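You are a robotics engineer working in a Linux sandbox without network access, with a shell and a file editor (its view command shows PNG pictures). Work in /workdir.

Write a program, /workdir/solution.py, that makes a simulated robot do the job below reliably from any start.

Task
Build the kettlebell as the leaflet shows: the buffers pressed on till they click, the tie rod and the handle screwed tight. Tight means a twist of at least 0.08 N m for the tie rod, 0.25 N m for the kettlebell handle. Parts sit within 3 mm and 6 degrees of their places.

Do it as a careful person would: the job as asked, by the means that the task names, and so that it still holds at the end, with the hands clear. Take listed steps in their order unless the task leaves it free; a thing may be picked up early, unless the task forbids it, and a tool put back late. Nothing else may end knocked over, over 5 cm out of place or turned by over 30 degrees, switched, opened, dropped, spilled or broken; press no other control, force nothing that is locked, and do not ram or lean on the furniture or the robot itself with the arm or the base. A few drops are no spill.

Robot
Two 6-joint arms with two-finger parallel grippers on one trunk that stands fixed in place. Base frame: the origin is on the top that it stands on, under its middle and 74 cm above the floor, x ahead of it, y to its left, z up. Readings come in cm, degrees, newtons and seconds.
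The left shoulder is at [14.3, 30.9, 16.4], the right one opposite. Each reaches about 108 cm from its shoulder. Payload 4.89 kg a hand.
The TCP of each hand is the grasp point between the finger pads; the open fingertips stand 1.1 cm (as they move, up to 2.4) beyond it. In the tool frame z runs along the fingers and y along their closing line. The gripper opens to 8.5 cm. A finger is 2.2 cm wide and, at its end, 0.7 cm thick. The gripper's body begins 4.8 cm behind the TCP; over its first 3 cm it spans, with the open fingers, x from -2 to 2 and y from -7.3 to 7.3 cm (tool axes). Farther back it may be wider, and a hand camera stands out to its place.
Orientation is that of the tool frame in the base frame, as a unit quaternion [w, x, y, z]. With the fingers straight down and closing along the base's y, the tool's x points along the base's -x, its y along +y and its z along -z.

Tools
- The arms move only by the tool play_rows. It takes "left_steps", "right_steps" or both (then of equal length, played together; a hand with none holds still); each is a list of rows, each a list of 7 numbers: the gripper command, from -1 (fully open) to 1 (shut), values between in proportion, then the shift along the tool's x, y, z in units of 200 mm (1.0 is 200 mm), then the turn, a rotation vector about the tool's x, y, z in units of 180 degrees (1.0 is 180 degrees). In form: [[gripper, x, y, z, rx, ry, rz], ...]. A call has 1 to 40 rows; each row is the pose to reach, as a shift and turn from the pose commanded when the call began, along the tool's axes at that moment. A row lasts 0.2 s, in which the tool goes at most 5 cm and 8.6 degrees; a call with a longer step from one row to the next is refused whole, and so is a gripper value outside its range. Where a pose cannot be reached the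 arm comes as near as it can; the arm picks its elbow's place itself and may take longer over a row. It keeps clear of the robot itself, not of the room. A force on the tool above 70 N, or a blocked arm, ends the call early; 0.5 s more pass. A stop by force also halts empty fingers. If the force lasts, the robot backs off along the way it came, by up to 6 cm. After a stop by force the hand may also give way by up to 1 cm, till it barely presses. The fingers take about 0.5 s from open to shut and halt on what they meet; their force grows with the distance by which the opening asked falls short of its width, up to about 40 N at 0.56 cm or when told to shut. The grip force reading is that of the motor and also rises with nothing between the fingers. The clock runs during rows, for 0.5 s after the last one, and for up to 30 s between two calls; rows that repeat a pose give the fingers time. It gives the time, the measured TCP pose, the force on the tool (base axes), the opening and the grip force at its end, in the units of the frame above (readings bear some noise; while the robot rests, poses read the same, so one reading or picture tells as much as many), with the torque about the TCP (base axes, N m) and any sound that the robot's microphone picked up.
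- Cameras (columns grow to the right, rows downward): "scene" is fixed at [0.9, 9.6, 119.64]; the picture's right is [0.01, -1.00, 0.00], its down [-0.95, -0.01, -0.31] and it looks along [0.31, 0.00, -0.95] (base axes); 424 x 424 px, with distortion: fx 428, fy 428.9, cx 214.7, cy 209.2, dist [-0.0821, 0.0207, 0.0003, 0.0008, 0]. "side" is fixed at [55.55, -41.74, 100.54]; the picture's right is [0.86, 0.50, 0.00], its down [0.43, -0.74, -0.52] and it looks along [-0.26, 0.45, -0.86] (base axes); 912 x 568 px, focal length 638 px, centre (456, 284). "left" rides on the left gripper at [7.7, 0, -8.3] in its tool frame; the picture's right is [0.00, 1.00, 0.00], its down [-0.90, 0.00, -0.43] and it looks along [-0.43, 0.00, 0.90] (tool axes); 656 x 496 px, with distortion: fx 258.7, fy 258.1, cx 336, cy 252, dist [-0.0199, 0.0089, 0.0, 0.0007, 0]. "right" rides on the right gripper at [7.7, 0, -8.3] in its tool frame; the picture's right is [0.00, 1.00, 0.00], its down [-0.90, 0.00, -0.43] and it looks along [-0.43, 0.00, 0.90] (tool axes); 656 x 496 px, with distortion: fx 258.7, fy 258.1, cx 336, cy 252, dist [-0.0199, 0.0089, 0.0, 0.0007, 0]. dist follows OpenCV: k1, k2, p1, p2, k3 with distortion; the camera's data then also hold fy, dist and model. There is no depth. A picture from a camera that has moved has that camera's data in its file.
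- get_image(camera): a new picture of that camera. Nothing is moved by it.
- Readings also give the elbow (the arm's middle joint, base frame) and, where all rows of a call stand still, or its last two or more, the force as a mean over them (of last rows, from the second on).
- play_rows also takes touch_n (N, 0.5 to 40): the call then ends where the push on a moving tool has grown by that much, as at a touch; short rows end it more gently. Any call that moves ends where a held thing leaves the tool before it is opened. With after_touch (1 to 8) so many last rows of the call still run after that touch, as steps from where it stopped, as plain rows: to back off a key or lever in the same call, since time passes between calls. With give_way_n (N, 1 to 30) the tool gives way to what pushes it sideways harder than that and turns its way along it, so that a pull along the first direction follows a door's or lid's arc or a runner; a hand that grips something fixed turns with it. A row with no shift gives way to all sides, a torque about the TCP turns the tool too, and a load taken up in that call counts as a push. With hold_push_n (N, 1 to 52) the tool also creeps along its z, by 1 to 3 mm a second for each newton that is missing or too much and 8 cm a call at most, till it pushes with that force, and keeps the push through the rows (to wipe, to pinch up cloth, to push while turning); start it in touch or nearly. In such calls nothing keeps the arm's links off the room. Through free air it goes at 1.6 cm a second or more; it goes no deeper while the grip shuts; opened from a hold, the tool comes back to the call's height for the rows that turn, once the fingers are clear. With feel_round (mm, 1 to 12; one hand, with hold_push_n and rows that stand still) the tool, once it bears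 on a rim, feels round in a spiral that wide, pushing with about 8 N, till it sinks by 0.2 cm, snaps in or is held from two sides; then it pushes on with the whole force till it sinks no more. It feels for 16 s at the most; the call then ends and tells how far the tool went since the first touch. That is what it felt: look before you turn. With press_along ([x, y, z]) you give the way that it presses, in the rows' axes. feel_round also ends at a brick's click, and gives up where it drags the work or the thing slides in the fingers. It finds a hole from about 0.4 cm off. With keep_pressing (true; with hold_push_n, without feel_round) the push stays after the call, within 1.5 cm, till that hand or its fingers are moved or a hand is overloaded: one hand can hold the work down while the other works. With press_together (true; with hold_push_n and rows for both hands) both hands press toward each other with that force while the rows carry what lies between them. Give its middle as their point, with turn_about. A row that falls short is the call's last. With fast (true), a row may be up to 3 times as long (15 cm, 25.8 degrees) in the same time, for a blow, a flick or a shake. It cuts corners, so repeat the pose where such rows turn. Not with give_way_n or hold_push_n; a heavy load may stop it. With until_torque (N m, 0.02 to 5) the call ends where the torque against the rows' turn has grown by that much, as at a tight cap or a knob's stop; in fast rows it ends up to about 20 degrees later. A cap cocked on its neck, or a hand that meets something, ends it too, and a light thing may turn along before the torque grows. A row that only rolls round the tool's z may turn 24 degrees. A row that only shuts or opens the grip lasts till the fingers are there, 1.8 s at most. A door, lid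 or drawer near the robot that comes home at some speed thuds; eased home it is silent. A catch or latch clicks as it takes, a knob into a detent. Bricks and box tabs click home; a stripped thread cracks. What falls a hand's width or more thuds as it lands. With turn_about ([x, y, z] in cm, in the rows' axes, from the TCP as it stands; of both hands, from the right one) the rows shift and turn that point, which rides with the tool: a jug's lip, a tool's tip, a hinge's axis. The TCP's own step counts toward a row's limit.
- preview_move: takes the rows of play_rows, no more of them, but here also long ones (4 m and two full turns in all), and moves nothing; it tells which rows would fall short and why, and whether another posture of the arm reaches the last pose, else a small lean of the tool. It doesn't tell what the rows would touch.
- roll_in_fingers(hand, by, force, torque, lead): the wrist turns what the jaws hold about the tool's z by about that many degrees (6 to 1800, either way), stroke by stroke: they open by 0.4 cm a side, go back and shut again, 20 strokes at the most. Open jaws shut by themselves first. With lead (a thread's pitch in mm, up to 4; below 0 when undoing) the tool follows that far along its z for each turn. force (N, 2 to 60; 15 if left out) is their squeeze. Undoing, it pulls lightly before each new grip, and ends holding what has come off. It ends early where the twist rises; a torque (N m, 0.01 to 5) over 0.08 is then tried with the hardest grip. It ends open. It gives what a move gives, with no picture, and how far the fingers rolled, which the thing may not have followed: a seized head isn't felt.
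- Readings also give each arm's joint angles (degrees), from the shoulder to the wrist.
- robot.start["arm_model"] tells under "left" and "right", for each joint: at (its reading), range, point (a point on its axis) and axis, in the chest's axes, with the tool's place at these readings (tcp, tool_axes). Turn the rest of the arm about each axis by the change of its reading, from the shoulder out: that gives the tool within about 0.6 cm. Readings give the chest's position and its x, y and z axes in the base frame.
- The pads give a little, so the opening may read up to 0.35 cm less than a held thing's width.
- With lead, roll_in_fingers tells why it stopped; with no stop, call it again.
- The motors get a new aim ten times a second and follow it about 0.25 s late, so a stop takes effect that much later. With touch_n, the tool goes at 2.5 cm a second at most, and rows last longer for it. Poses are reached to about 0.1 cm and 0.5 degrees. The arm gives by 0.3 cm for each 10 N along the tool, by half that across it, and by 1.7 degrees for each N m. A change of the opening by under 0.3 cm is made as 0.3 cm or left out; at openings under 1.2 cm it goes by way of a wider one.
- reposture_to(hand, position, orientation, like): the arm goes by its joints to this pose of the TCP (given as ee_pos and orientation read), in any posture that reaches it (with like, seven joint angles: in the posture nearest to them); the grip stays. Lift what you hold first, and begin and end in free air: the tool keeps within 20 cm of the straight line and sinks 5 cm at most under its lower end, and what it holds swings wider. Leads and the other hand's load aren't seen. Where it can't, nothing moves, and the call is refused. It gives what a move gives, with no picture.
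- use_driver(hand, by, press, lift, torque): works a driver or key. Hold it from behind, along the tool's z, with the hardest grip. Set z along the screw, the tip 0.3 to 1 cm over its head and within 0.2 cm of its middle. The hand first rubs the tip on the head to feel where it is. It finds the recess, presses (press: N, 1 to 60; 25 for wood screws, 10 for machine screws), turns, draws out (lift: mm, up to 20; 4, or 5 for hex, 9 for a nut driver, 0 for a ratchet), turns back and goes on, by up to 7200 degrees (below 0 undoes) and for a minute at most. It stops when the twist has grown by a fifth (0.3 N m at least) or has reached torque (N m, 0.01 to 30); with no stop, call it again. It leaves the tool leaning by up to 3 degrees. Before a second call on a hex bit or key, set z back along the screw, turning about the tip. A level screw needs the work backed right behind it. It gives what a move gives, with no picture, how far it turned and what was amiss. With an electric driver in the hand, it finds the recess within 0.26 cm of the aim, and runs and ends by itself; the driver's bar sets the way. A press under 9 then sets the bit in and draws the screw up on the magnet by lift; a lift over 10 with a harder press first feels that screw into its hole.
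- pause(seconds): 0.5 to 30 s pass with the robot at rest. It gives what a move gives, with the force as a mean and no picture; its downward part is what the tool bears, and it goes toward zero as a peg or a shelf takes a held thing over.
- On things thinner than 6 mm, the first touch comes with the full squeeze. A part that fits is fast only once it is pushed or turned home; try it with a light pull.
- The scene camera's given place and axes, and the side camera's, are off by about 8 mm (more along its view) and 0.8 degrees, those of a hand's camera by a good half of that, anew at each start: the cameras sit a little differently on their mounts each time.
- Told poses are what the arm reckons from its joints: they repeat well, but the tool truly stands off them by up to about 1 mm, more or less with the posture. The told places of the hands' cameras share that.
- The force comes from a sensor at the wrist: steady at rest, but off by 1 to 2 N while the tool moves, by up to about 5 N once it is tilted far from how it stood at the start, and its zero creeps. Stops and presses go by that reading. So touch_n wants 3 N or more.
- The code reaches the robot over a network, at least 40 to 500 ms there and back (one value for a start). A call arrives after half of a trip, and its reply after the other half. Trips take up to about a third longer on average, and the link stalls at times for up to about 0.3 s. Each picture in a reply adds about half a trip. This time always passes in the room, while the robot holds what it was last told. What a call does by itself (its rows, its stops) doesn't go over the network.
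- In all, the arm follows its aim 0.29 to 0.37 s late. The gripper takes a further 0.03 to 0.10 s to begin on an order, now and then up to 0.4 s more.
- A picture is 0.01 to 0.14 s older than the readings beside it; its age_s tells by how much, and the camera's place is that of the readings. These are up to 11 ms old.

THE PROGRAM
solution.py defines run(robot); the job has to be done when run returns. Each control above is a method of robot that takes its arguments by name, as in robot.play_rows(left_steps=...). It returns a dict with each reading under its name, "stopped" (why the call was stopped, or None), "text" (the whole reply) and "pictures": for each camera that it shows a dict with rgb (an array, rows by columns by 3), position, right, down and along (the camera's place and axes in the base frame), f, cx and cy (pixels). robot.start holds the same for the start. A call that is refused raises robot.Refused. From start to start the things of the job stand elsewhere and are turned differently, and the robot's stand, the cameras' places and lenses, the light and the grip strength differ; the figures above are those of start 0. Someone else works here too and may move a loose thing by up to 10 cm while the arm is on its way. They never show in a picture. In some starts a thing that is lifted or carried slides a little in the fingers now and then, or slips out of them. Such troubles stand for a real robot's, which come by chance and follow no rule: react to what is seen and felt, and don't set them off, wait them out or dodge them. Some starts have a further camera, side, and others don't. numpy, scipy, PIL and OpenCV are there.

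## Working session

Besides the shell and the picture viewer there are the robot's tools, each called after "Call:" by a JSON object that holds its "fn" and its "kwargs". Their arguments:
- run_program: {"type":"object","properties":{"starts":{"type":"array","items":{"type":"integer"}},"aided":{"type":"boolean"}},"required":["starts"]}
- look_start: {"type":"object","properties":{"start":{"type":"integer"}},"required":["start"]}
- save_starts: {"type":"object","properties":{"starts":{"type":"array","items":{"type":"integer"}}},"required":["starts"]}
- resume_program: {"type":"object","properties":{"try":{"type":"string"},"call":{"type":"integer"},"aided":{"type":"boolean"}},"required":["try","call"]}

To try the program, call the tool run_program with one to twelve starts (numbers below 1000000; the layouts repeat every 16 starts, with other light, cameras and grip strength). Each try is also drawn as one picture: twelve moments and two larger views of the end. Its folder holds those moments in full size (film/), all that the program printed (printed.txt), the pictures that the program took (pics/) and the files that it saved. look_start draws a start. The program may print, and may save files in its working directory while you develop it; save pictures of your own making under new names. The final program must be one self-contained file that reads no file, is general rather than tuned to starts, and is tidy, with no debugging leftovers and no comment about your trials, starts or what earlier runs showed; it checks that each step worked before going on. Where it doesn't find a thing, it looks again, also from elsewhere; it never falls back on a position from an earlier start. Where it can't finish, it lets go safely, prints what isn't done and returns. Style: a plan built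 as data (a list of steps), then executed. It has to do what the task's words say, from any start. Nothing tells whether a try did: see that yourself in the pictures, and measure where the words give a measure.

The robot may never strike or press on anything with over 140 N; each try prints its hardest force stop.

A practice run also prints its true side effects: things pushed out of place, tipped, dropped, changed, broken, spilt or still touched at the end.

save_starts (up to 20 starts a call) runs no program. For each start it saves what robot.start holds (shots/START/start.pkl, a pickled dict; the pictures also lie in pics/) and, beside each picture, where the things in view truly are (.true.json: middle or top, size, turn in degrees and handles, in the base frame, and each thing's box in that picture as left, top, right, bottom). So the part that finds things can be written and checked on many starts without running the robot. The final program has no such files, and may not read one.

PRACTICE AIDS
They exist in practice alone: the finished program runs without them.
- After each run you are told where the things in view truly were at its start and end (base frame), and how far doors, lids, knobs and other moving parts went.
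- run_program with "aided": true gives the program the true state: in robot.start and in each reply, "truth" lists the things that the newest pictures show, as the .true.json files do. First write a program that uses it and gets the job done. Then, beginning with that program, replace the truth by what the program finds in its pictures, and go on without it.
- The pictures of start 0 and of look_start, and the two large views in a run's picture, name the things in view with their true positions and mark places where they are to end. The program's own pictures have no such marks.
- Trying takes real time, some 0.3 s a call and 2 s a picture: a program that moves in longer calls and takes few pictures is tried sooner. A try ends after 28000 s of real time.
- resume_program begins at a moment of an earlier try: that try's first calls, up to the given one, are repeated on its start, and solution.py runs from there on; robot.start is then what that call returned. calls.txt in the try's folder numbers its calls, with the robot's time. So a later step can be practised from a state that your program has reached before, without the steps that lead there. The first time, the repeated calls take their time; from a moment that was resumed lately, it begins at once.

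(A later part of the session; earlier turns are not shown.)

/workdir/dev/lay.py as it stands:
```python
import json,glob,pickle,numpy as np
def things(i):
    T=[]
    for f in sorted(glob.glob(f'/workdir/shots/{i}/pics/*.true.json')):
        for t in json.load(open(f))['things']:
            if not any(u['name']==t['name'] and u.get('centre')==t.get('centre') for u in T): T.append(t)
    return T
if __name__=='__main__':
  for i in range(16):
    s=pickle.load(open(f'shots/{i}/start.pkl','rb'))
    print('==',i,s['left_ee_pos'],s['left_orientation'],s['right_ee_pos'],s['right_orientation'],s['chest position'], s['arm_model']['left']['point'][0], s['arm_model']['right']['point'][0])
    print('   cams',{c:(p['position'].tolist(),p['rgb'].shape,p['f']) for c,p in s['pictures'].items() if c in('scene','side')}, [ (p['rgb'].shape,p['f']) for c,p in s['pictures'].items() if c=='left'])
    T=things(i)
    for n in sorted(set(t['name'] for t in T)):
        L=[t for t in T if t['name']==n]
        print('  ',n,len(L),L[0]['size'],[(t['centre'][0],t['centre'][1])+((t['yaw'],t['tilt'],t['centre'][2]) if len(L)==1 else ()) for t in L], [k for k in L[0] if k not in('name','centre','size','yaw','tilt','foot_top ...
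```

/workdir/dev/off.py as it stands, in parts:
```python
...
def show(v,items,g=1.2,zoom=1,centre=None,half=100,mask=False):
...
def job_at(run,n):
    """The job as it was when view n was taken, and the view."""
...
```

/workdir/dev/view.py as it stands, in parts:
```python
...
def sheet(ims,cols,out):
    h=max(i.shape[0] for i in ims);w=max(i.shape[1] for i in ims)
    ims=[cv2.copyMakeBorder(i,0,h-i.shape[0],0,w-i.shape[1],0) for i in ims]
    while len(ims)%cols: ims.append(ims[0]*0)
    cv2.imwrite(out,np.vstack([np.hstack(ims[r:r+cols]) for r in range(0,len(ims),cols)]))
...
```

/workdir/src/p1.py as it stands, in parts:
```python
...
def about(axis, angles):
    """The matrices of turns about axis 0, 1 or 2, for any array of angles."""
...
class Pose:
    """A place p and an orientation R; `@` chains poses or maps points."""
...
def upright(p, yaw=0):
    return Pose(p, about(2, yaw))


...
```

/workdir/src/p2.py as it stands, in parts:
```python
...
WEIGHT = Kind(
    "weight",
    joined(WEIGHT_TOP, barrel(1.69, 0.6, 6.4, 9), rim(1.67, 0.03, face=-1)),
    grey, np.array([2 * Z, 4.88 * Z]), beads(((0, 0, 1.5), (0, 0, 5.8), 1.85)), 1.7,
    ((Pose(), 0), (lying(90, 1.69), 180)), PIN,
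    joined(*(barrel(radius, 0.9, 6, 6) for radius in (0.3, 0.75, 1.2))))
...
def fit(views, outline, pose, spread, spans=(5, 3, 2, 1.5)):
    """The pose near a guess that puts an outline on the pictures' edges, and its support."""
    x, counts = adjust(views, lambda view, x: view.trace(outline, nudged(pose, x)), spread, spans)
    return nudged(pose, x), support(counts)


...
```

```bash
cd /workdir && cat dev/fake.py dev/rnd.py dev/resume.py dev/off.py dev/w5.py; grep -n "search weight\|> survey\|> look_round\|=====\|left the tool" runs/026_start17/log.txt | cut -c1-220 | head -80
```

```text
"""Kinematic dry run of the whole plan on measured layouts, no vision."""
from t10 import *
class Fake:
    def __init__(s):
        s.P={'left':downward((39,40,35)),'right':downward((47,-20,32))};s.w={h:8.5 for h in HANDS};s.n=0;s.rows=0;s.start=s.read();s.job=None;s.want=2
    def read(s,stopped=None,text=''):
        r={'stopped':stopped,'text':text}
        for h,P in s.P.items():
            q=joints_for(h,P)
            if q is None:
                old=JOINT_RANGE.copy();JOINT_RANGE[:]=[[-170,-95,2,-66,5,-175],[170,112,164,273,170,175]];q=joints_for(h,P);JOINT_RANGE[:]=old
                assert q is not None,('unreachable',h,P.p,P.yaw,P.lean)
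            r.update({h+'_ee_pos':P.p,h+'_orientation':np.roll(Rotation.from_matrix(P.R).as_quat(),1),h+'_joint angles':np.insert(q,2,0),h+'_width':s.w[h],h+'_force':[0,0,0],h+'_torque':[0,0,0]})
        return r
    def play_rows(s,**k):
        h='left' if 'left_steps' in k else 'right';rows=np.array(k[h+'_steps']);s.n+=1;s.rows+=len(rows);P=s.P[h];last=P
        assert len(rows)<=40
        for r in rows:
            Q=P@Pose(20*r[1:4],turn(180*r[4:]));d,a=last.gap(Q);assert d<5 and a<8.6,(d,a);last=Q;s.P[h]=Q;s.read()
        if rows[0,0]<1: s.w[h]=(1-rows[0,0])/2*8.5
        elif h not in s.job.held: s.w[h]=s.want
        return s.read()
    def preview_move(s,**k): return {'text':''}
    def roll_in_fingers(s,**k): return {**s.read(text='rose to the torque'),'fingers rolled':2000}
class Dry(Job):
    def look(s,h): return s
    def behind(s,b): return s
    def bare(s): return s
    def refind(s,h,t): pass
    def inspect(s,*a): pass
    def measure(s,*a,**k): pass
    def take(s,h,g,snug):
        s.robot.want=g.width
        if snug: s.notes.append('snug '+g.thing.kind.name)
        Job.take(s,h,g,snug)
    def on_assembly(s,v): pass
    def refind_base(s,v): pass
    def measure_grip(s,*a): s.robot.want=2.55
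    def lower(s,h,seat,*a): s.arms.move(h,s.tool_for(h,seat))
    def press(s,h,m): s.arms.clicks=1
    def twist_handle(s,h): s.robot.want=2.55;Job.twist_handle(s,h);s.screwed[HANDLE]=1000;return True
    def look_round(s,p): s.looks_at(p)
    def shove(s,T):
        t=time.time();w=Job.shove(s,T)
        if w:
            d=w.poses[5].p-w.poses[3].p;w.purpose.pose=w.purpose.pose.shifted(d-0.5*unit(d));s.notes.append(f'shove {length(d):.1f} {time.time()-t:.0f}s')
        return w
    def put_down(s,h,w=()):
        t=s.held[h];Job.put_down(s,h,w);s.notes.append(f'relay {t.kind.name} {180-t.pose.lean:.0f}->lean{s.loose[-1].pose.lean:.0f}')
    def watch(s,*a):
        v=Job.watch(s,*a)
        if len(v)<2: s.notes.append('one watch')
        return v
import off
off.fit=lambda v,o,p,*a:(p,1)
def dry(s,change=None,steps=None):
    j=job_for(s);R=Fake();job=Dry(R);R.job=job;job.notes=[]
    job.base,job.block,job.loose,job.mover.room,job.mover.floor=j.base,j.block,j.loose,j.mover.room,10
    fails=[0];tr=job.mover.travel
    def travel(*a,**k):
        try: tr(*a,**k)
        except NoWay: fails[0]+=1;raise
    job.mover.travel=travel
    if change: change(job)
    t=time.time();res='ok'
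    for name,f,*a in steps or PLAN[1:]:
        try: getattr(job,f.__name__)(*a)
        except (Setback,Stuck,AssertionError) as e: res=f'FAIL {name}: {e!r} {getattr(e,"place","")}';break
    return job,f'{s} {res} calls {R.n} rows {R.rows} noway {fails[0]} {job.notes} {time.time()-t:.0f}s'
if __name__=='__main__':
    for s in map(int,sys.argv[1:] or range(16)): print(dry(s)[1],flush=True)
"""Random places of a dropped or moved part: can it be fetched and brought?"""
from fake import *
mode,n0,n1=sys.argv[1],int(sys.argv[2]),int(sys.argv[3])
for seed in (range(n0,n1) if n0>=0 else map(int,sys.argv[5:])):
    rng=np.random.default_rng(seed);s=seed%16;info={}
    kind={'w':WEIGHT,'W':WEIGHT,'b':BUFFER,'B':BUFFER,'f':BUFFER,'r':ROD,'h':HANDLE,'s':SHELL,'c':CARRIER}[mode]
    order=[CARRIER]+[WEIGHT]*6+[BUFFER]*6+[ROD,SHELL,HANDLE];i=order.index(kind)+rng.integers(MANNERS[kind].count)
    def change(job):
        cnt={}
        for k in order[:i]:
            job.loose.remove(min((t for t in job.loose if t.kind is k),key=lambda t:length(t.middle-job.base.p)));c=cnt[k]=cnt.get(k,-1)+1
            job.built.append(Thing(k,Pose((SEATS[c] if k in(WEIGHT,BUFFER) else 0)+MANNERS[k].seat*Z)))
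        T=[t for t in job.loose if t.kind is kind];t=T[rng.integers(len(T))];job.loose.remove(t)
        while 1:
            p=t.middle+(job.base.p-t.middle)*rng.uniform(0,1)*(mode in 'wbfr')+rng.uniform(0,10)*heading(rng.uniform(0,360))
            if len(sys.argv)>4: p=job.base.p+rng.uniform(8.3,float(sys.argv[4]))*heading(rng.uniform(0,360))
            rest=kind.rests[mode in 'wbr'][0]
            if mode=='f': rest=kind.flip
            new=Thing(kind,upright(p*[1,1,0],rng.uniform(0,360))@rest.shifted(-(rest@kind.middle)*[1,1,0]))
            B=new.balls[None]
            if ball_gaps(B,np.vstack([job.obstacles(),*job.mover.fixed.values()]))[0]>-.1 and job.mover.room.gaps(B).min()>0 and length((new.middle-job.base.p)[:2])>8 and -6<p[0] and p[1]>-58: break
        job.loose.append(new);info['p']=new.middle.round(1);info['d']=length((new.middle-job.base.p)[:2]).round(1);info['t']=Thing(kind,new.pose)
        job.misses=[];f=job.pick
        def pick(things): return f([x for x in things if x.kind is not kind or x not in T])
        job.pick=pick;g=job.shove;job.shove=lambda things:g([x for x in things if x not in T]);w=job.in_the_way;job.in_the_way=lambda things:w([x for x in things if x not in T])
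    steps=[x for x in PLAN[1:] if x[1] is not Job.screw_rod]
    job,res=dry(s,change,steps[i:i+1]);print(seed,info['p'],info['d'],'ax',round(abs(wrap(bearing(info['t'].pose.R[:,2])-bearing(info['p']-job.base.p),180))),res,flush=True)
"""resume.py RUN STEPNAME_REGEX [extra.py]: builds a solution.py that goes on from that step of a run."""
import sys,glob,re,pickle,base64,subprocess
d=glob.glob(f'/workdir/runs/{sys.argv[1]}*')[0]
steps=[l for l in open(d+'/log.txt') if l.startswith('=====')]
i=next(k for k,l in enumerate(steps) if re.search(sys.argv[2],l));call=int(steps[i].split()[-1])
blob=base64.b64encode(open(f'{d}/state{call}.pkl','rb').read()).decode()
open('/workdir/dev/_res.py','w').write(f'''
import base64
_init = Job.__init__
def _init2(job, robot):
    _init(job, robot)
    s, grip = pickle.loads(base64.b64decode("{blob}")); K = {{k.name: k for k in MANNERS}}; P = lambda p: p and Pose(*p)
    job.base, job.block = P(s["base"]), P(s["block"]); job.mover.room = Room(*s["room"]); job.mover.floor = s["floor"]
    job.loose = [Thing(K[k], P(p)) for k, p in s["loose"]]; job.built = [Thing(K[k], P(p)) for k, p in s["built"]]
    job.mounts.update({{h: P(m) for h, m in s["mounts"].items()}}); job.gauged = set(HANDS); job.arms.grip = grip
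Job.__init__ = _init2
PLAN = PLAN[{i}:]
''')
subprocess.run(['/workdir/mk.sh','dev/hook.py','dev/_res.py',*['dev/'+f for f in sys.argv[3:]]],check=True)
print('try',d.split('/')[-1],'call',call,steps[i])
import sys,glob,pickle,time;sys.path.insert(0,'/workdir/dev')
exec(''.join(open(f'/workdir/src/{p}.py').read() for p in('p1','p2','p3','p4')))
from lay import things
from view import sheet
np.set_printoptions(precision=3,suppress=True,linewidth=200)
def rd_pose(r,h):
    w,*xyz=r[h+'_orientation'];return Pose(r[h+'_ee_pos'],Rotation.from_quat([*xyz,w]).as_matrix())
def cam_pose(p): return Pose(p['position'],Rotation.from_matrix(np.c_[p['right'],p['down'],p['along']]).as_matrix())
NOM=Pose((7.68,0,-8.31),turn([0,-25.49,0])@about(2,90))
def mkview(f,mounts,hand=None):
    d=pickle.load(open(f,'rb'));r=d['read'];h=hand or d['hand']
    tools={k:rd_pose(r,k) for k in HANDS}
    scr=np.vstack([MAST]+[arm_balls(k,np.delete(r[k+'_joint angles'],2),np.vstack([PALM,finger_balls(r[k+'_width'])]))[0] for k in HANDS])
    v=View(d['pic'],h,tools,mounts).behind(scr);v.name=f.split('/')[-1][:-4];v.read=r;v.pic=d['pic'];return v
def survey(s):
    run=f'/workdir/runs/{"015" if s<8 else "016"}_start{s}';mounts={h:NOM for h in HANDS}
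    return {v.name:v for v in (mkview(f,mounts) for f in sorted(glob.glob(run+'/[rl]*.pkl')))},mounts
def show(v,items,g=1.2,zoom=1,centre=None,half=100,mask=False):
    im=v.image
    if mask: im=im.copy();m=cv2.resize((v.depth<1e5).astype(np.uint8),None,fx=4,fy=4,interpolation=0)[:496,:656]>0;im[m,0]+=60
    o=np.zeros(2) if centre is None else v.project(v.camera.inverse()@np.array(centre,float))[0]-half
    size=(int(656*zoom),int(496*zoom)) if centre is None else (int(2*half*zoom),)*2
    im=cv2.warpAffine(im,np.array([[zoom,0,-o[0]*zoom],[0,zoom,-o[1]*zoom]],float),size,flags=cv2.INTER_CUBIC)
    im=(255*np.clip(im[:,:,::-1]/255*g,0,1)**0.7).astype(np.uint8).copy()
    for outline,pose in items:
        px,n,seen=v.trace(outline,pose);off,found=v.edges(px,n,1.5)
        for q,ok in zip((px[seen]-o)*zoom,(found&(abs(off)<.8))[seen]): cv2.circle(im,(int(round(q[0])),int(round(q[1]))),1 if zoom>1.5 else 0,(0,255,0) if ok else (0,0,255),-1)
    cv2.putText(im,getattr(v,'name',''),(3,14),0,0.5,(0,255,255),1)
    return im
def cal(s):
    V,M=survey(s)
    for h,(p,R) in pickle.load(open('/workdir/dev/mounts.pkl','rb'))[s].items(): M[h]=Pose(p,R)
    return V,M
NAMES={'base':'kettlebell base','carrier':'weight carrier','weight':'steel weight','buffer':'rubber buffer','tie rod':'tie rod','shell':'top shell','handle':'handle'}
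KINDS={k.name:k for k in MANNERS}
def job_at(run,n):
    """The job as it was when view n was taken, and the view."""
    run=glob.glob(f'/workdir/runs/{run}*')[0];d=pickle.load(open(f'{run}/v{n}.pkl','rb'));s=d['state']
    class R: start=d['read']
    job=Job(R);P=lambda p:p and Pose(*p)
    job.base,job.block=P(s['base']),P(s['block']);job.mover.room=Room(*s['room']);job.mover.floor=s['floor']
    job.loose=[Thing(KINDS[k],P(p)) for k,p in s['loose']];job.built=[Thing(KINDS[k],P(p)) for k,p in s['built']]
    for h,(k,p) in s['held'].items(): job.hold(h,Thing(KINDS[k],P(p)))
    job.mounts.update({h:P(m) for h,m in s['mounts'].items()})
    return job,mkview(f'{run}/v{n}.pkl',job.mounts)
from off import *
import re
for d in sorted(glob.glob('/workdir/runs/0[12][7-9]_*')+glob.glob('/workdir/runs/02[0-5]_*')):
    try: L=[l.strip() for l in open(d+'/log.txt')]
    except: continue
    for i,l in enumerate(L):
        if re.match(r'> refind \w+ weight.*lean 90',l):
            m=re.search(r'LOOK v(\d+)',L[i+1])
            if not m: continue
            try: job,v=job_at(d.split('/')[-1],int(m[1]))
            except Exception as e: continue
            xy=np.array(re.search(r'<\[(.*?)\]',l)[1].split(),float)
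            t=min(job.loose,key=lambda t:length(t.pose.p-xy));w=v.behind(job.obstacles([t]))
            best=(0,0,0)
            for st in [0 * Z, *(0.7 * heading(np.arange(0, 360, 60))), *(1.3 * heading(np.arange(30, 390, 30)))]:
                p,s=fit([w],WEIGHT.outline,t.pose.shifted(st),(1,1,0,0,0,8))
                if s>best[0]+.04: best=(s,likeness([w],WEIGHT.sheen,WEIGHT.middle,p.p[None],p.R)[0],length(p@WEIGHT.middle-t.middle))
            prev=next(x for x in L[:i][::-1] if x.startswith('search weight') or x.startswith('> put_down'))
            sc=max([float(s) for a,s in re.findall(r'\[([^\]]*)\](\d\.\d\d)',prev) if min(length(np.array(a.split(),float)-q[:2]) for q in (xy,(t.pose@WEIGHT.flip).p))<1],default=-1)
            print(d[-11:],m[1],t.middle.round(1),'search',sc,'plain %.2f sheen %.2f moved %.1f'%best,L[i+2][-5:],'FAIL' if any(x.startswith('!') for x in L[i+2:i+6]) else '')
1:===== survey () call 0
86:  search weight [26.7 20.6]0.66 [49.5 40.3]0.68 [12.2  9. ]0.65 [31. 47.]0.64 [43.7 47.8]0.65 [38.4 56.4]0.61 [-1.7 -3.5]0.40 [55.1 -4.5]0.31 [0.1 3.5]0.34 [12.  44.3]0.21 [4.9 1. ]0.36 [29.9 -9.7]0.30 [ 22.5 -32.4]0.
90:===== insert_carrier () call 58
138:===== insert_weight (0,) call 77
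188:===== insert_weight (1,) call 97
238:===== insert_weight (2,) call 117
288:===== insert_weight (3,) call 137
341:===== insert_weight (4,) call 160
358:  #171 t290 L 11r  [34.43 43.89 20.41] y-22.5 l0.2 w0.0 F[-0.7  0.  -0.1] T[-0.03 -0.07 -0.01] stopped in row 4 (left hand): the held thing left the tool; the comman ['heard: thud']
362:  > look_round [34.43 43.89 20.41]
375:      search weight [38.4 56.3]0.70 [32.9 50.4]0.28 [30.4 50. ]0.27 [29.  37.3]0.23 [30.3 52.5]0.25 [30.5 55. ]0.45
378:      search weight [32.9 50.4]0.28 [30.4 50. ]0.27 [29.  37.3]0.23 [30.5 55. ]0.45 [51.  19.2]0.26 [24.  65.1]0.23 [ 9.7 25.7]0.27 [52.2 26.5]0.26
395:    > survey 
447:        search weight [38.4 56.4]0.63 [-1.5 -3.7]0.40 [-0.7  3.4]0.40 [55.1 -4.5]0.30 [ 23.1 -31.5]0.28 [11.7 44.6]0.22 [ 25.5 -39.1]0.35
450:        search weight [39.  -5.7]0.30 [31.  55.1]0.34 [ 27.6 -43.3]0.33 [43.2 -3.1]0.37 [42.5 12.7]0.28
462:        search weight [31.3 -9.5]0.46 [ 24.5 -28.1]0.26 [32.   1.4]0.37 [32.2 -4.1]0.45 [39.5 -5.3]0.36 [30.5  2.2]0.31
482:        search weight [11.9 39.9]0.29 [ 5.1 35.6]0.31 [31.  49.5]0.35 [10.8 46.2]0.35 [30.8 55.1]0.46 [-0.3 36.9]0.22 [ 3.3 50.4]0.24 [ 9.4 49.4]0.29 [ 5.6 50.7]0.23
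520:        search weight [31.8 49.5]0.39 [30.  32.5]0.26 [34.3 55.8]0.23 [38.4 55.1]0.37 [30.9 54.4]0.30 [31.  55.3]0.36 [40.2 61.2]0.38 [48.3 61.4]0.30 [53.8 61.7]0.38
534:        search weight [  3.  -36.5]0.30 [ 12.3 -39.1]0.35 [ 22.2 -32.5]0.25 [ 11.6 -36.4]0.35 [ 22.6 -37.7]0.31 [  9.3 -34. ]0.32 [ 13.5 -35.3]0.22 [ 28.6 -23.3]0.21
550:        search weight [-0.9  3.3]0.48 [ 9.4 16.1]0.27 [17.1 -1. ]0.23 [1.9 3.3]0.35 [1.  5.6]0.26
563:        search weight [ 34.2 -38.5]0.28 [ 33.2 -41.9]0.33 [ 31.  -37.9]0.38 [ 36.  -44.5]0.36 [ 47.7 -26.5]0.24 [ 28.4 -41.1]0.32 [ 29.2 -46.4]0.38 [ 36.  -46.3]0.34
576:        search weight [53.9  3.9]0.20 [52.5 19.2]0.25 [56.4 -0.4]0.26 [51.6 24.6]0.23 [51.9 13.7]0.22
636:===== insert_weight (5,) call 295
640:  > look_round [37.96  4.1   0.  ]
654:      search weight [30.9 -7.4]0.25 [51.6 13.7]0.22
657:      search weight [30.9 -7.4]0.25 [ 12.3 -14.1]0.29 [ 28.3 -14.8]0.23 [61.2  0.8]0.26 [52.7 12.7]0.20
674:    > survey 
726:        search weight [-0.9 -3.3]0.44 [55.2 -4.5]0.30 [-0.6  3.4]0.40 [32.5 49.7]0.22 [11.3 44.9]0.28
729:        search weight [ 30.5 -45.3]0.33 [ 27.2 -42.8]0.31 [39.  -5.7]0.32 [42.5 10.9]0.29 [31.9 -2.1]0.43
741:        search weight [31.  -9.7]0.41 [28.5 -2.7]0.25 [18. -3.]0.22 [32.5 -3.3]0.46 [30.8  2.6]0.45 [38.5 -5.2]0.36 [42.5 -4. ]0.28
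761:        search weight [10.6 21.4]0.22 [ 5.2 36.2]0.27 [12. 40.]0.24 [11.3 46.1]0.38 [31.  49.3]0.39 [29.7 55.2]0.43 [-0.9 37.3]0.23 [ 3.8 50.4]0.21 [ 7.7 49.7]0.25 [14.3 44.9]0.31
800:        search weight [31.6 49. ]0.29 [30.9 54.6]0.34 [32.6 44.7]0.25 [27.1 51.9]0.23 [29.8 54.9]0.24 [28.4 61.1]0.26 [53.5 61.7]0.38 [48.3 60.8]0.32 [51.  61.4]0.32
814:        search weight [ 11.7 -38.5]0.29 [  3.3 -36.2]0.32 [ 19.5 -36.4]0.26 [ 23.1 -36.5]0.31 [ 10.2 -32.7]0.29 [ 25.1 -34.4]0.22
830:        search weight [-0.8  3.4]0.42 [ 9.5 16.2]0.23 [17.1 -0.9]0.22 [-0.6  6. ]0.20 [5.7 5.6]0.24
843:        search weight [ 32.  -37.9]0.36 [ 33.  -41.5]0.28 [ 36.3 -44.4]0.28 [ 32.1 -31. ]0.25 [ 47.4 -27. ]0.23 [ 29.9 -40.7]0.31 [ 28.1 -45.4]0.38 [ 27.9 -45.5]0.35 [ 29.9 -45.8]0.31
856:        search weight [55.9 15.6]0.28 [53.9  4. ]0.22 [56.5 -0.5]0.26 [51.9 -1.6]0.21 [51.5 24.6]0.23 [40.3 12.7]0.26 [52.  12.9]0.20
869:  > look_round [37.94  4.06  0.  ]
883:      search weight [31.  -6.8]0.30 [ 25.5 -10.1]0.21 [51.7 13.5]0.21 [ 32.4 -12.4]0.23
887:      search weight [ 12.5 -13.3]0.21 [31.  -6.8]0.30 [ 27.8 -14.8]0.36 [61.2  0.7]0.26 [51.7 12.8]0.29 [ 32.4 -12.4]0.23
906:    > survey 
958:        search weight [-1.4 -3. ]0.49 [-0.5  3.4]0.40 [11.8 44.7]0.24 [55. -4.]0.34
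961:        search weight [ 29.  -45.5]0.33 [39.5 -4.6]0.37 [ 28.2 -43.2]0.35 [31. 55.]0.31 [ 11.4 -50.6]0.40
973:        search weight [31.1 -9.5]0.42 [ 24.6 -28.1]0.24 [27.6  1.7]0.21 [18.2 -2.7]0.20 [28.2 -1.6]0.21 [32.6 -3.9]0.39 [39.6 -4.8]0.34 [30.8  2.5]0.37 [38.4 -4.8]0.39
993:        search weight [10.7 21.5]0.25 [12.  40.1]0.23 [ 3.9 36.3]0.35 [ 8.3 36.6]0.26 [12.  46.1]0.24 [31.  55.3]0.55 [ 2.6 51. ]0.32 [ 8.5 50.3]0.23 [ 4.7 51.8]0.22
1047:    #492 t1344 L 7r  [51.54 41.27 11.42] y30.3 l29.7 w0.0 F[-1.8 -0.4 -2.2] T[ 0.   -0.1   0.03] stopped in row 5 (left hand): the held thing left the tool; the comman 
1053:  > look_round [51.54 41.27 11.42]
1063:      search weight [49.4 40.7]0.26 [44.3 37.1]0.69 [52.1 27.5]0.24 [62.6 29.1]0.28 [59.1 26.9]0.24
1146:===== press_buffer (0,) call 537
1203:===== press_buffer (1,) call 559
1262:===== press_buffer (2,) call 583
1321:===== press_buffer (3,) call 606
1381:===== press_buffer (4,) call 630
1440:===== press_buffer (5,) call 654
1531:===== insert_rod () call 696
1580:===== screw_rod () call 715
1594:===== close_shell () call 726
1645:===== start_handle () call 747
1716:===== tighten_handle () call 786
1764:===== withdraw () call 839
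```

```bash
cd /workdir && sed -n 358,380p runs/026_start17/log.txt | cut -c1-160; sed -n 1005,1046p runs/026_start17/log.txt | cut -c1-160; cat dev/view.py
```

```text
  #171 t290 L 11r  [34.43 43.89 20.41] y-22.5 l0.2 w0.0 F[-0.7  0.  -0.1] T[-0.03 -0.07 -0.01] stopped in row 4 (left hand): the held thing left the tool; the c
  ! Setback the part slipped out of the fingers
> recover None
  #172 t292 L 2r  [34.41 43.88 20.39] y-22.5 l0.3 w1.48 F[-0.4 -0.2 -0.1] T[ 0.   -0.03 -0.01]  
  > look_round [34.43 43.89 20.41]
    > looks_at [34.43 43.89 20.41]
      #173 t294 L 9r  [34.81 41.89 27.95] y-79.9 l0.2 w1.48 F[-0.6 -0.5 -0.6] T[ 0.05 -0.06 -0.02]  
      #174 LOOK v47 left
      #175 t296 L 7r  [35.94 42.63 28.  ] y-40.2 l0.3 w1.48 F[-0.9 -0.7  0.1] T[ 0.08 -0.11 -0.01]  
      #176 LOOK v48 left
      #177 t301 L 17r  [34.82 45.93 28.01] y79.9 l0.2 w1.48 F[-0.8 -0.6 -0.2] T[ 0.09 -0.11  0.  ]  
      #178 LOOK v49 left
      = [v47, v48, v49]  (0.3s)
    > scan [v47, v48, v49] [20.43 29.89] [48.43 57.89]
      search buffer [28.1 34.7]0.92 [27.8 34.5]0.41
      adjust x[0. 0. 0. 0. 0. 0.] sup 0.00 n[50  0]
      adjust x[0. 0. 0. 0. 0. 0.] sup 0.00 n[0 0]
      search weight [38.4 56.3]0.70 [32.9 50.4]0.28 [30.4 50. ]0.27 [29.  37.3]0.23 [30.3 52.5]0.25 [30.5 55. ]0.45
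      =  missing [weight] (3.9s)
    > scan [v47, v48, v49] [ 8.43 17.89] [60.43 69.89]
      search weight [32.9 50.4]0.28 [30.4 50. ]0.27 [29.  37.3]0.23 [30.5 55. ]0.45 [51.  19.2]0.26 [24.  65.1]0.23 [ 9.7 25.7]0.27 [52.2 26.5]0.26
      =  missing [weight] (9.5s)
    > looks_at [37.92  4.1   0.  ]
  #468 t1297 R 8r  [31.87 46.48 13.78] y95.7 l29.9 w8.52 F[ 1.1 -1.2 -1.3] T[0.2  0.1  0.06]  
  > take right weight<[31.67 48.43  1.69] yaw 5.8 lean 90.0> rank 120 False
    #470 t1298 R 2r  [31.88 46.51 13.9 ] y95.7 l30.0 w5.6 F[ 1.2 -1.4 -1.6] T[0.25 0.12 0.07]  
    > refind right weight<[31.67 48.43  1.69] yaw 5.8 lean 90.0> rank 120
      #471 LOOK v151 right
      settle [0.  0.1 0. ] 0.46
      adjust x[0.   0.01 0.   0.   0.   0.  ] sup 0.09 n[15  2]
      adjust x[0. 0. 0. 0. 0. 0.] sup 0.00 n[0 0]
      = v151 weight<[31.68 48.54  1.69] yaw 5.6 lean 90.0> (0.1s)
    #472 t1299 R 2r  [31.92 46.64 13.89] y95.7 l30.0 w5.6 F[ 1.1 -1.4 -1.7] T[0.27 0.12 0.05]  
    #473 t1306 R 8r {'touch_n': 5} [31.23 52.97  2.87] y95.7 l29.9 w5.6 F[ 1.  -1.1 -1.5] T[0.23 0.1  0.05]  
    > inspect right weight<[31.68 48.54  1.69] yaw 5.6 lean 90.0> rank 120 v151
      #474 LOOK v152 right
      settle [-0.01  0.02  0.  ] 0.29
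      adjust x[-0.02  0.01  0.    0.    0.    0.  ] sup 0.11 n[30  4]
      adjust x[0. 0. 0. 0. 0. 0.] sup 0.00 n[0 0]
    #475 t1307 R 2r  [31.24 52.98  2.9 ] y95.7 l30.0 w3.32 F[ 1.2 -1.3 -1.3] T[0.14 0.07 0.09]  
    #476 t1309 R 7r  [31.83 46.65 13.8 ] y95.7 l30.0 w3.32 F[ 1.1 -1.3 -6.9] T[0.35 0.14 0.05]  
  > put_down right []
    #477 t1312 R 10r  [46.92 38.49 13.96] y30.2 l30.3 w3.32 F[ 0.4  0.2 -4.6] T[-0.03 -0.01  0.01]  
    #479 t1317 R 6r {'touch_n': 8} [46.89 38.52  4.91] y30.1 l29.9 w3.32 F[ 0.4 -0.2 -4.1] T[0.02 0.02 0.04]  
    #480 t1320 R 9r {'touch_n': 4} [46.88 38.55  3.13] y30.3 l29.7 w3.32 F[ 0.2 -0.3 -1.8] T[-0.02  0.16  0.05] stopped in row 9 (right hand): the force on the 
    #481 t1321 R 2r  [46.88 38.54  3.12] y30.3 l29.7 w5.48 F[ 0.8 -0.1  0.7] T[-0.03  0.12  0.06]  
    #482 t1323 R 6r  [41.4  35.39 13.87] y30.1 l29.8 w5.48 F[ 0.8 -0.1  0.4] T[0.   0.11 0.03]  
  #483 t1327 R 16r  [20.52 10.05 41.33] y32.9 l0.2 w5.48 F[ 0.1 -0.7 -0.5] T[ 0.11 -0.01  0.03]  
  #484 t1331 L 16r  [53.06 42.11 13.86] y30.2 l30.1 w8.52 F[-2.5 -0.7 -1.7] T[ 0.04 -0.22  0.04]  
  > take left weight<[43.02 36.28  1.69] yaw -60.0 lean 90.0> rank 60 False
    #486 t1332 L 2r  [53.06 42.1  13.86] y30.2 l30.1 w5.64 F[-2.6 -0.8 -1.2] T[ 0.08 -0.26  0.04]  
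    > refind left weight<[43.02 36.28  1.69] yaw -60.0 lean 90.0> rank 60
      #487 LOOK v153 left
      settle [-0.22 -0.1   0.  ] 0.58
      adjust x[ 0. -0.  0.  0.  0.  0.] sup 0.27 n[3 3]
      adjust x[ 0.   -0.01  0.    0.    0.    0.  ] sup 0.48 n[15 11]
      = v153 weight<[42.8  36.18  1.69] yaw -59.8 lean 90.0> (0.2s)
    #488 t1334 L 2r  [52.83 41.97 13.87] y30.2 l30.1 w5.64 F[-1.7 -0.8 -1.2] T[ 0.07 -0.15  0.  ]  
    #489 t1340 L 8r {'touch_n': 5} [47.32 38.8   2.84] y30.2 l30.1 w5.64 F[-1.6  0.1 -1.1] T[-0.02 -0.13  0.05]  
    > inspect left weight<[42.8  36.18  1.69] yaw -59.8 lean 90.0> rank 60 v153
      #490 LOOK v154 left
      settle [0.07 0.01 0.  ] 0.48
      adjust x[-0.01 -0.    0.    0.    0.    0.  ] sup 0.10 n[12  2]
      adjust x[-0.    0.02  0.    0.    0.    0.  ] sup 0.50 n[20 14]
    #491 t1342 L 2r  [47.33 38.81  2.85] y30.2 l30.1 w3.32 F[-2.2  0.6 -1.2] T[-0.03 -0.23  0.07]  
import pickle,sys,cv2,numpy as np
def load(run,n): return pickle.load(open(f'/workdir/runs/{run}/{n}.pkl','rb'))
def bgr(p,g=1.0):
    return (255*np.clip(p['rgb'][:,:,::-1]/255.*g,0,1)**0.75).astype(np.uint8)
def sheet(ims,cols,out):
    h=max(i.shape[0] for i in ims);w=max(i.shape[1] for i in ims)
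    ims=[cv2.copyMakeBorder(i,0,h-i.shape[0],0,w-i.shape[1],0) for i in ims]
    while len(ims)%cols: ims.append(ims[0]*0)
    cv2.imwrite(out,np.vstack([np.hstack(ims[r:r+cols]) for r in range(0,len(ims),cols)]))
if __name__=='__main__':
    run,cols,out=sys.argv[1:4]
    ims=[]
    for n in sys.argv[4:]:
        im=bgr(load(run,n)['pic']).copy();cv2.putText(im,n,(5,im.shape[0]-8),0,0.6,(0,255,255),1);ims.append(im)
    sheet(ims,int(cols),'/workdir/dev/'+out)
```

```bash
cd /workdir/dev && cat > w8.py <<'E'
from off import *
P=Pose((31.68,48.54,1.69),about(2,5.6)@about(0,90))@Pose()
ims=[]
for n in (47,48,49,151):
    job,v=job_at('026_start17',n)
    P=upright(np.array([31.68,48.54,1.69]),185.6)@Pose(0*Z,about(0,90))
    if n==47: print(P@WEIGHT.middle)
    p,s=fit([v],WEIGHT.outline,P,(1,1,0,0,0,8));print(n,s,p.p)
    ims.append(show(v,[],zoom=3,centre=P@WEIGHT.middle,half=60))
    ims.append(show(v,[(WEIGHT.outline,p)],zoom=3,centre=P@WEIGHT.middle,half=60))
sheet(ims,4,'/workdir/dev/w8.png')
E
python3 w8.py
```

```text
[31.344 51.964  1.69 ]
47 0.6724137931034483 [31.704 48.236  1.69 ]
48 0.5142857142857142 [31.653 48.367  1.69 ]
49 0.5362318840579711 [31.81  48.229  1.69 ]
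151 0.6666666666666666 [31.676 48.539  1.69 ]
```

View /workdir/dev/w8.png

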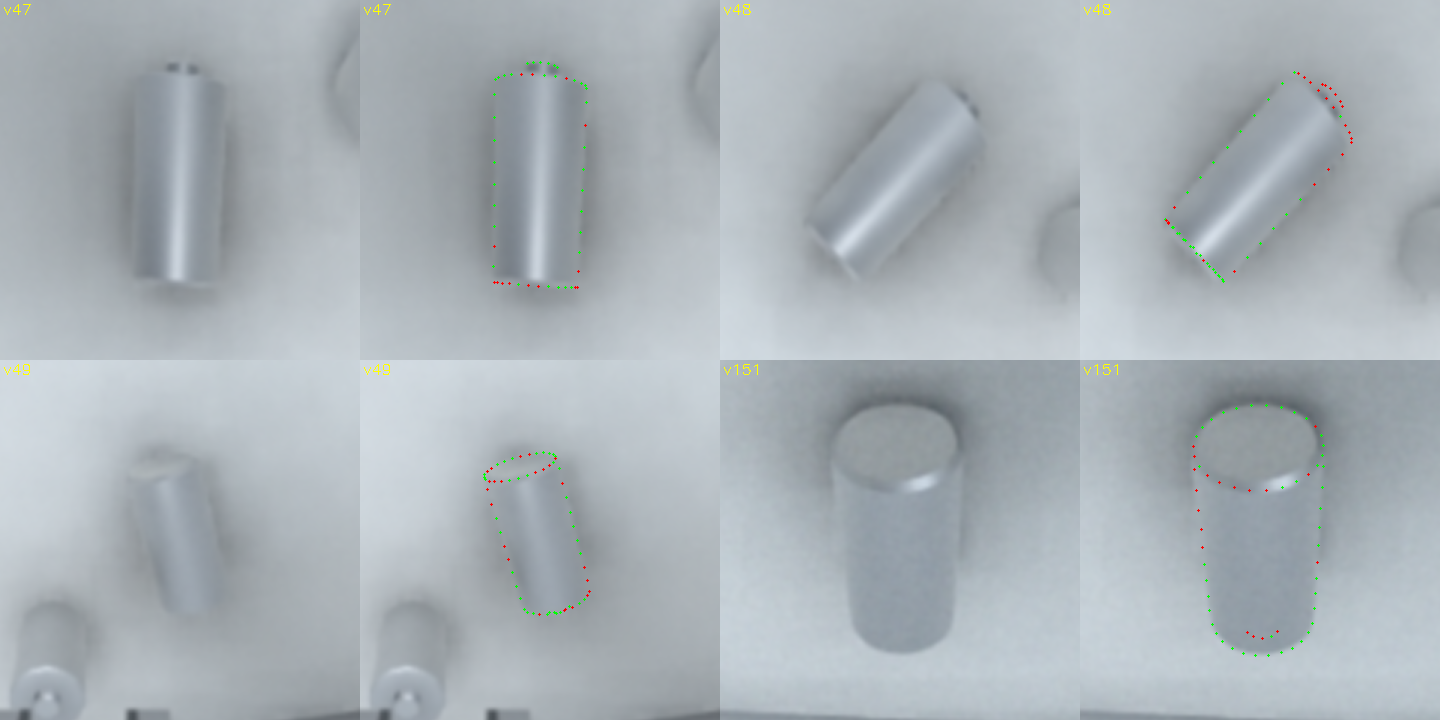

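```bash
cd /workdir/dev && cat > w9.py <<'E'
from off import *
import re
out=[]
for d in sorted(glob.glob('/workdir/runs/01[7-9]_*')+glob.glob('/workdir/runs/02[0-9]_*')):
    try: L=[l.strip() for l in open(d+'/log.txt')]
    except: continue
    for i,l in enumerate(L):
        m=re.match(r'> scan \[(v\d+(?:, v\d+){0,2})\] \[(.*?)\] \[(.*?)\]',l)
        if not m: continue
        j=next(k for k in range(i+1,len(L)) if L[k].startswith('= ') or L[k].startswith('!'))
        S=[x for x in L[i:j] if x.startswith('search weight')]
        if not S: continue
        C=[(a,float(s)) for a,s in re.findall(r'\[([^\]]*)\](\d\.\d\d)',S[0]) if float(s)>0.38]
        if C: print(d[-11:],i,m[1],m[2],'|',' '.join(f'[{a}]{s}' for a,s in C),'|',L[j][:30])
E
python3 w9.py
```

```text
/018_start9 393 v52, v53, v54 30.44 20.93 | [41.  43.4]0.53 [30.3 32.8]0.69 | =  missing [buffer, weight] (0
/018_start9 726 v91, v92, v93  20.13 -14.68 | [37.1 -3.7]0.41 [31.1  2.7]0.44 | =  missing [weight] (0.3s)
/018_start9 917 v118, v119, v120  20.11 -14.62 | [33.4 -4.3]0.4 [35.7  3.5]0.39 | =  missing [weight] (0.3s)
/018_start9 1301 v172, v173, v174  20.17 -14.6  | [38.5  0.7]0.41 [36.7 -3.7]0.41 [33.4 -4.2]0.4 | =  missing [weight] (0.3s)
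/018_start9 1493 v199, v200, v201  20.15 -14.64 | [36.7 -3.8]0.42 [35.7  3.5]0.44 [33.3 -4.3]0.44 | =  missing [weight] (0.2s)
/018_start9 1685 v226, v227, v228  20.1  -14.59 | [33.3 -4.3]0.51 [35.5  3.6]0.41 | =  missing [weight] (0.3s)
/019_start3 249 v38, v39, v40 11.57 17.2  | [25.5 30.7]0.48 | =  missing [] (2.0s)
/019_start3 443 v57, v58, v59  28.56 -11.77 | [45.2 10.4]0.4 | =  missing [] (1.5s)
/022_start1 277 v43, v44, v45 29.78 33.83 | [43.6 47.7]0.57 [38.4 56.4]0.66 [31. 47.]0.8 | =  missing [] (2.9s)
/022_start1 398 v56, v57, v58 23.83 27.91 | [38.8 40.5]0.58 | =  missing [] (3.3s)
/022_start2 377 v52, v53, v54 19.92 24.05 | [33.9 38. ]0.47 [44.  46.9]0.64 | =  missing [] (3.1s)
/022_start6 412 v55, v56, v57 24.72 -7.97 | [36.1  4.9]0.48 | =  missing [] (3.6s)
025_start23 180 v32, v33, v34 19.38 -7.06 | [33.4  6.8]0.52 | =  missing [] (4.4s)
025_start23 376 v49, v50, v51 33.6  22.83 | [49.4 37.5]0.53 | =  missing [] (3.4s)
025_start23 447 v56, v57, v58 12.84 -6.86 | [22.3 23.4]0.56 | =  missing [] (3.7s)
025_start23 711 v80, v81, v82 38.57 24.87 | [49.4 37.5]0.57 | =  missing [] (4.7s)
025_start23 740 v84, v85, v86 38.56 24.94 | [49.4 37.6]0.62 | =  missing [weight] (4.4s)
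025_start23 743 v84, v85, v86 26.56 12.94 | [49.4 37.6]0.62 | =  missing [weight] (10.1s)
025_start23 860 v107, v108 26 30 | [54.3 52.6]0.4 [49.  52.4]0.4 | =  missing [weight] (3.8s)
025_start23 944 v121, v122, v123   1.6  -31.63 | [ 2.4 -3.2]0.5 | =  missing [weight] (7.1s)
025_start23 1063 v144, v145 26 30 | [49.5 37.5]0.4 [50.3 52.6]0.39 | =  missing [weight] (3.4s)
025_start23 1117 v155, v156, v157 28 -2 | [30.7  1.4]0.42 | =  missing [weight] (4.2s)
025_start23 1147 v158, v159, v160   1.62 -31.63 | [ 2.9 -3.1]0.4 | =  missing [weight] (7.2s)
025_start23 1257 v179, v180  0 20 | [ 7.8 24.5]0.42 | =  missing [] (2.3s)
025_start28 361 v47, v48, v49 13.22 27.82 | [26.7 43.7]0.52 [19.  36.1]0.63 | =  missing [] (5.1s)
025_start29 358 v47, v48, v49 19.15 12.49 | [28.2 25.7]0.55 | =  missing [] (4.4s)
025_start30 264 v39, v40, v41 25.88  1.92 | [36.8 27. ]0.39 [32.5 31. ]0.48 [36.1  6.8]0.46 [32.8  2.7]0.39 [40.1  5.4]0.41 | =  missing [] (4.8s)
025_start30 484 v59, v60, v61 28. 16. | [38.6 30.7]0.6 | =  missing [] (4.2s)
025_start30 515 v63, v64, v65 28.02 16.61 | [38.6 31.1]0.57 | =  missing [weight] (3.8s)
025_start30 518 v63, v64, v65 16.02  4.61 | [38.6 31.1]0.57 [30.  52.6]0.42 [30.2  1.6]0.43 [40.   7.9]0.43 | =  missing [] (10.0s)
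025_start30 547 v67, v68, v69 18.03 -9.48 | [30.2  1.9]0.43 | =  missing [weight] (3.6s)
025_start30 550 v67, v68, v69   6.03 -21.48 | [38.5 30.9]0.43 | =  missing [weight] (8.1s)
025_start30 666 v88, v89 26 30 | [38.6 30.6]0.66 [52.2 52. ]0.39 | =  missing [weight] (3.6s)
025_start30 680 v90, v91, v92  -2 -44 | [ 12. -39.]0.43 [ 11.6 -35.9]0.39 | =  missing [weight] (4.2s)
025_start30 708 v96, v97, v98  28 -58 | [ 28.2 -46.7]0.44 | =  missing [] (4.2s)
025_start30 745 v100, v101, v102  12.94 -64.22 | [ 26.6 -48.5]0.41 | =  missing [weight] (3.9s)
025_start30 754 v100, v101, v102   0.94 -76.22 | [ 26.6 -48.5]0.41 [ 46.9 -62.2]0.45 | =  missing [] (6.1s)
025_start30 784 v104, v105, v106  24.35 -88.33 | [ 28.1 -53.3]0.47 [ 26.2 -55.5]0.39 | =  missing [] (6.6s)
025_start30 806 v107, v108, v109  14.49 -63.84 | [ 26.6 -50.1]0.47 [ 26.7 -48.3]0.5 | =  missing [weight] (4.5s)
025_start30 815 v107, v108, v109   2.49 -75.84 | [ 26.6 -50.1]0.47 [ 26.7 -48.3]0.5 [ 48.8 -62.3]0.42 | =  missing [] (6.7s)
025_start30 842 v111, v112, v113  38.25 -76.36 | [ 61.8 -62.4]0.39 [ 46.9 -62.4]0.4 [ 52.4 -62. ]0.43 | =  missing [] (3.1s)
025_start30 871 v115, v116, v117  41.83 -75.99 | [ 52.5 -61.8]0.42 | =  missing [weight] (3.2s)
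025_start31 117 v27, v28, v29 26.32 15.41 | [28.6 23.3]0.71 [37.5 33.6]0.43 | =  missing [] (3.2s)
026_start17 370 v47, v48, v49 20.43 29.89 | [38.4 56.3]0.7 [30.5 55. ]0.45 | =  missing [weight] (3.9s)
026_start17 376 v47, v48, v49  8.43 17.89 | [30.5 55. ]0.45 | =  missing [weight] (9.5s)
026_start17 460 v65, v66, v67  18 -30 | [31.3 -9.5]0.46 [32.2 -4.1]0.45 | =  missing [weight] (3.6s)
026_start17 480 v68, v69, v70  0 20 | [30.8 55.1]0.46 | =  missing [weight] (4.4s)
026_start17 518 v71, v72 26 30 | [31.8 49.5]0.39 | =  missing [weight] (3.2s)
026_start17 548 v76, v77, v78 -6 -4 | [-0.9  3.3]0.48 | =  missing [weight] (4.0s)
026_start17 739 v107, v108, v109  18 -30 | [31.  -9.7]0.41 [32.5 -3.3]0.46 [30.8  2.6]0.45 | =  missing [weight] (3.8s)
026_start17 759 v110, v111, v112  0 20 | [31.  49.3]0.39 [29.7 55.2]0.43 | =  missing [weight] (4.3s)
026_start17 828 v118, v119, v120 -6 -4 | [-0.8  3.4]0.42 | =  missing [weight] (4.0s)
026_start17 971 v145, v146, v147  18 -30 | [31.1 -9.5]0.42 [32.6 -3.9]0.39 [38.4 -4.8]0.39 | =  missing [weight] (3.9s)
026_start17 991 v148, v149, v150  0 20 | [31.  55.3]0.55 | =  missing [] (4.6s)
026_start17 1061 v155, v156, v157 37.54 27.27 | [44.3 37.1]0.69 | =  missing [] (4.2s)
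026_start25 119 v27, v28, v29 25.05  6.37 | [30.1 32.9]0.63 [34.2 21.3]0.39 [34.2  8. ]0.39 | =  missing [] (3.2s)
026_start30 217 v34, v35, v36 26.92 -5.59 | [40.8 12.9]0.59 | =  missing [] (4.0s)
```

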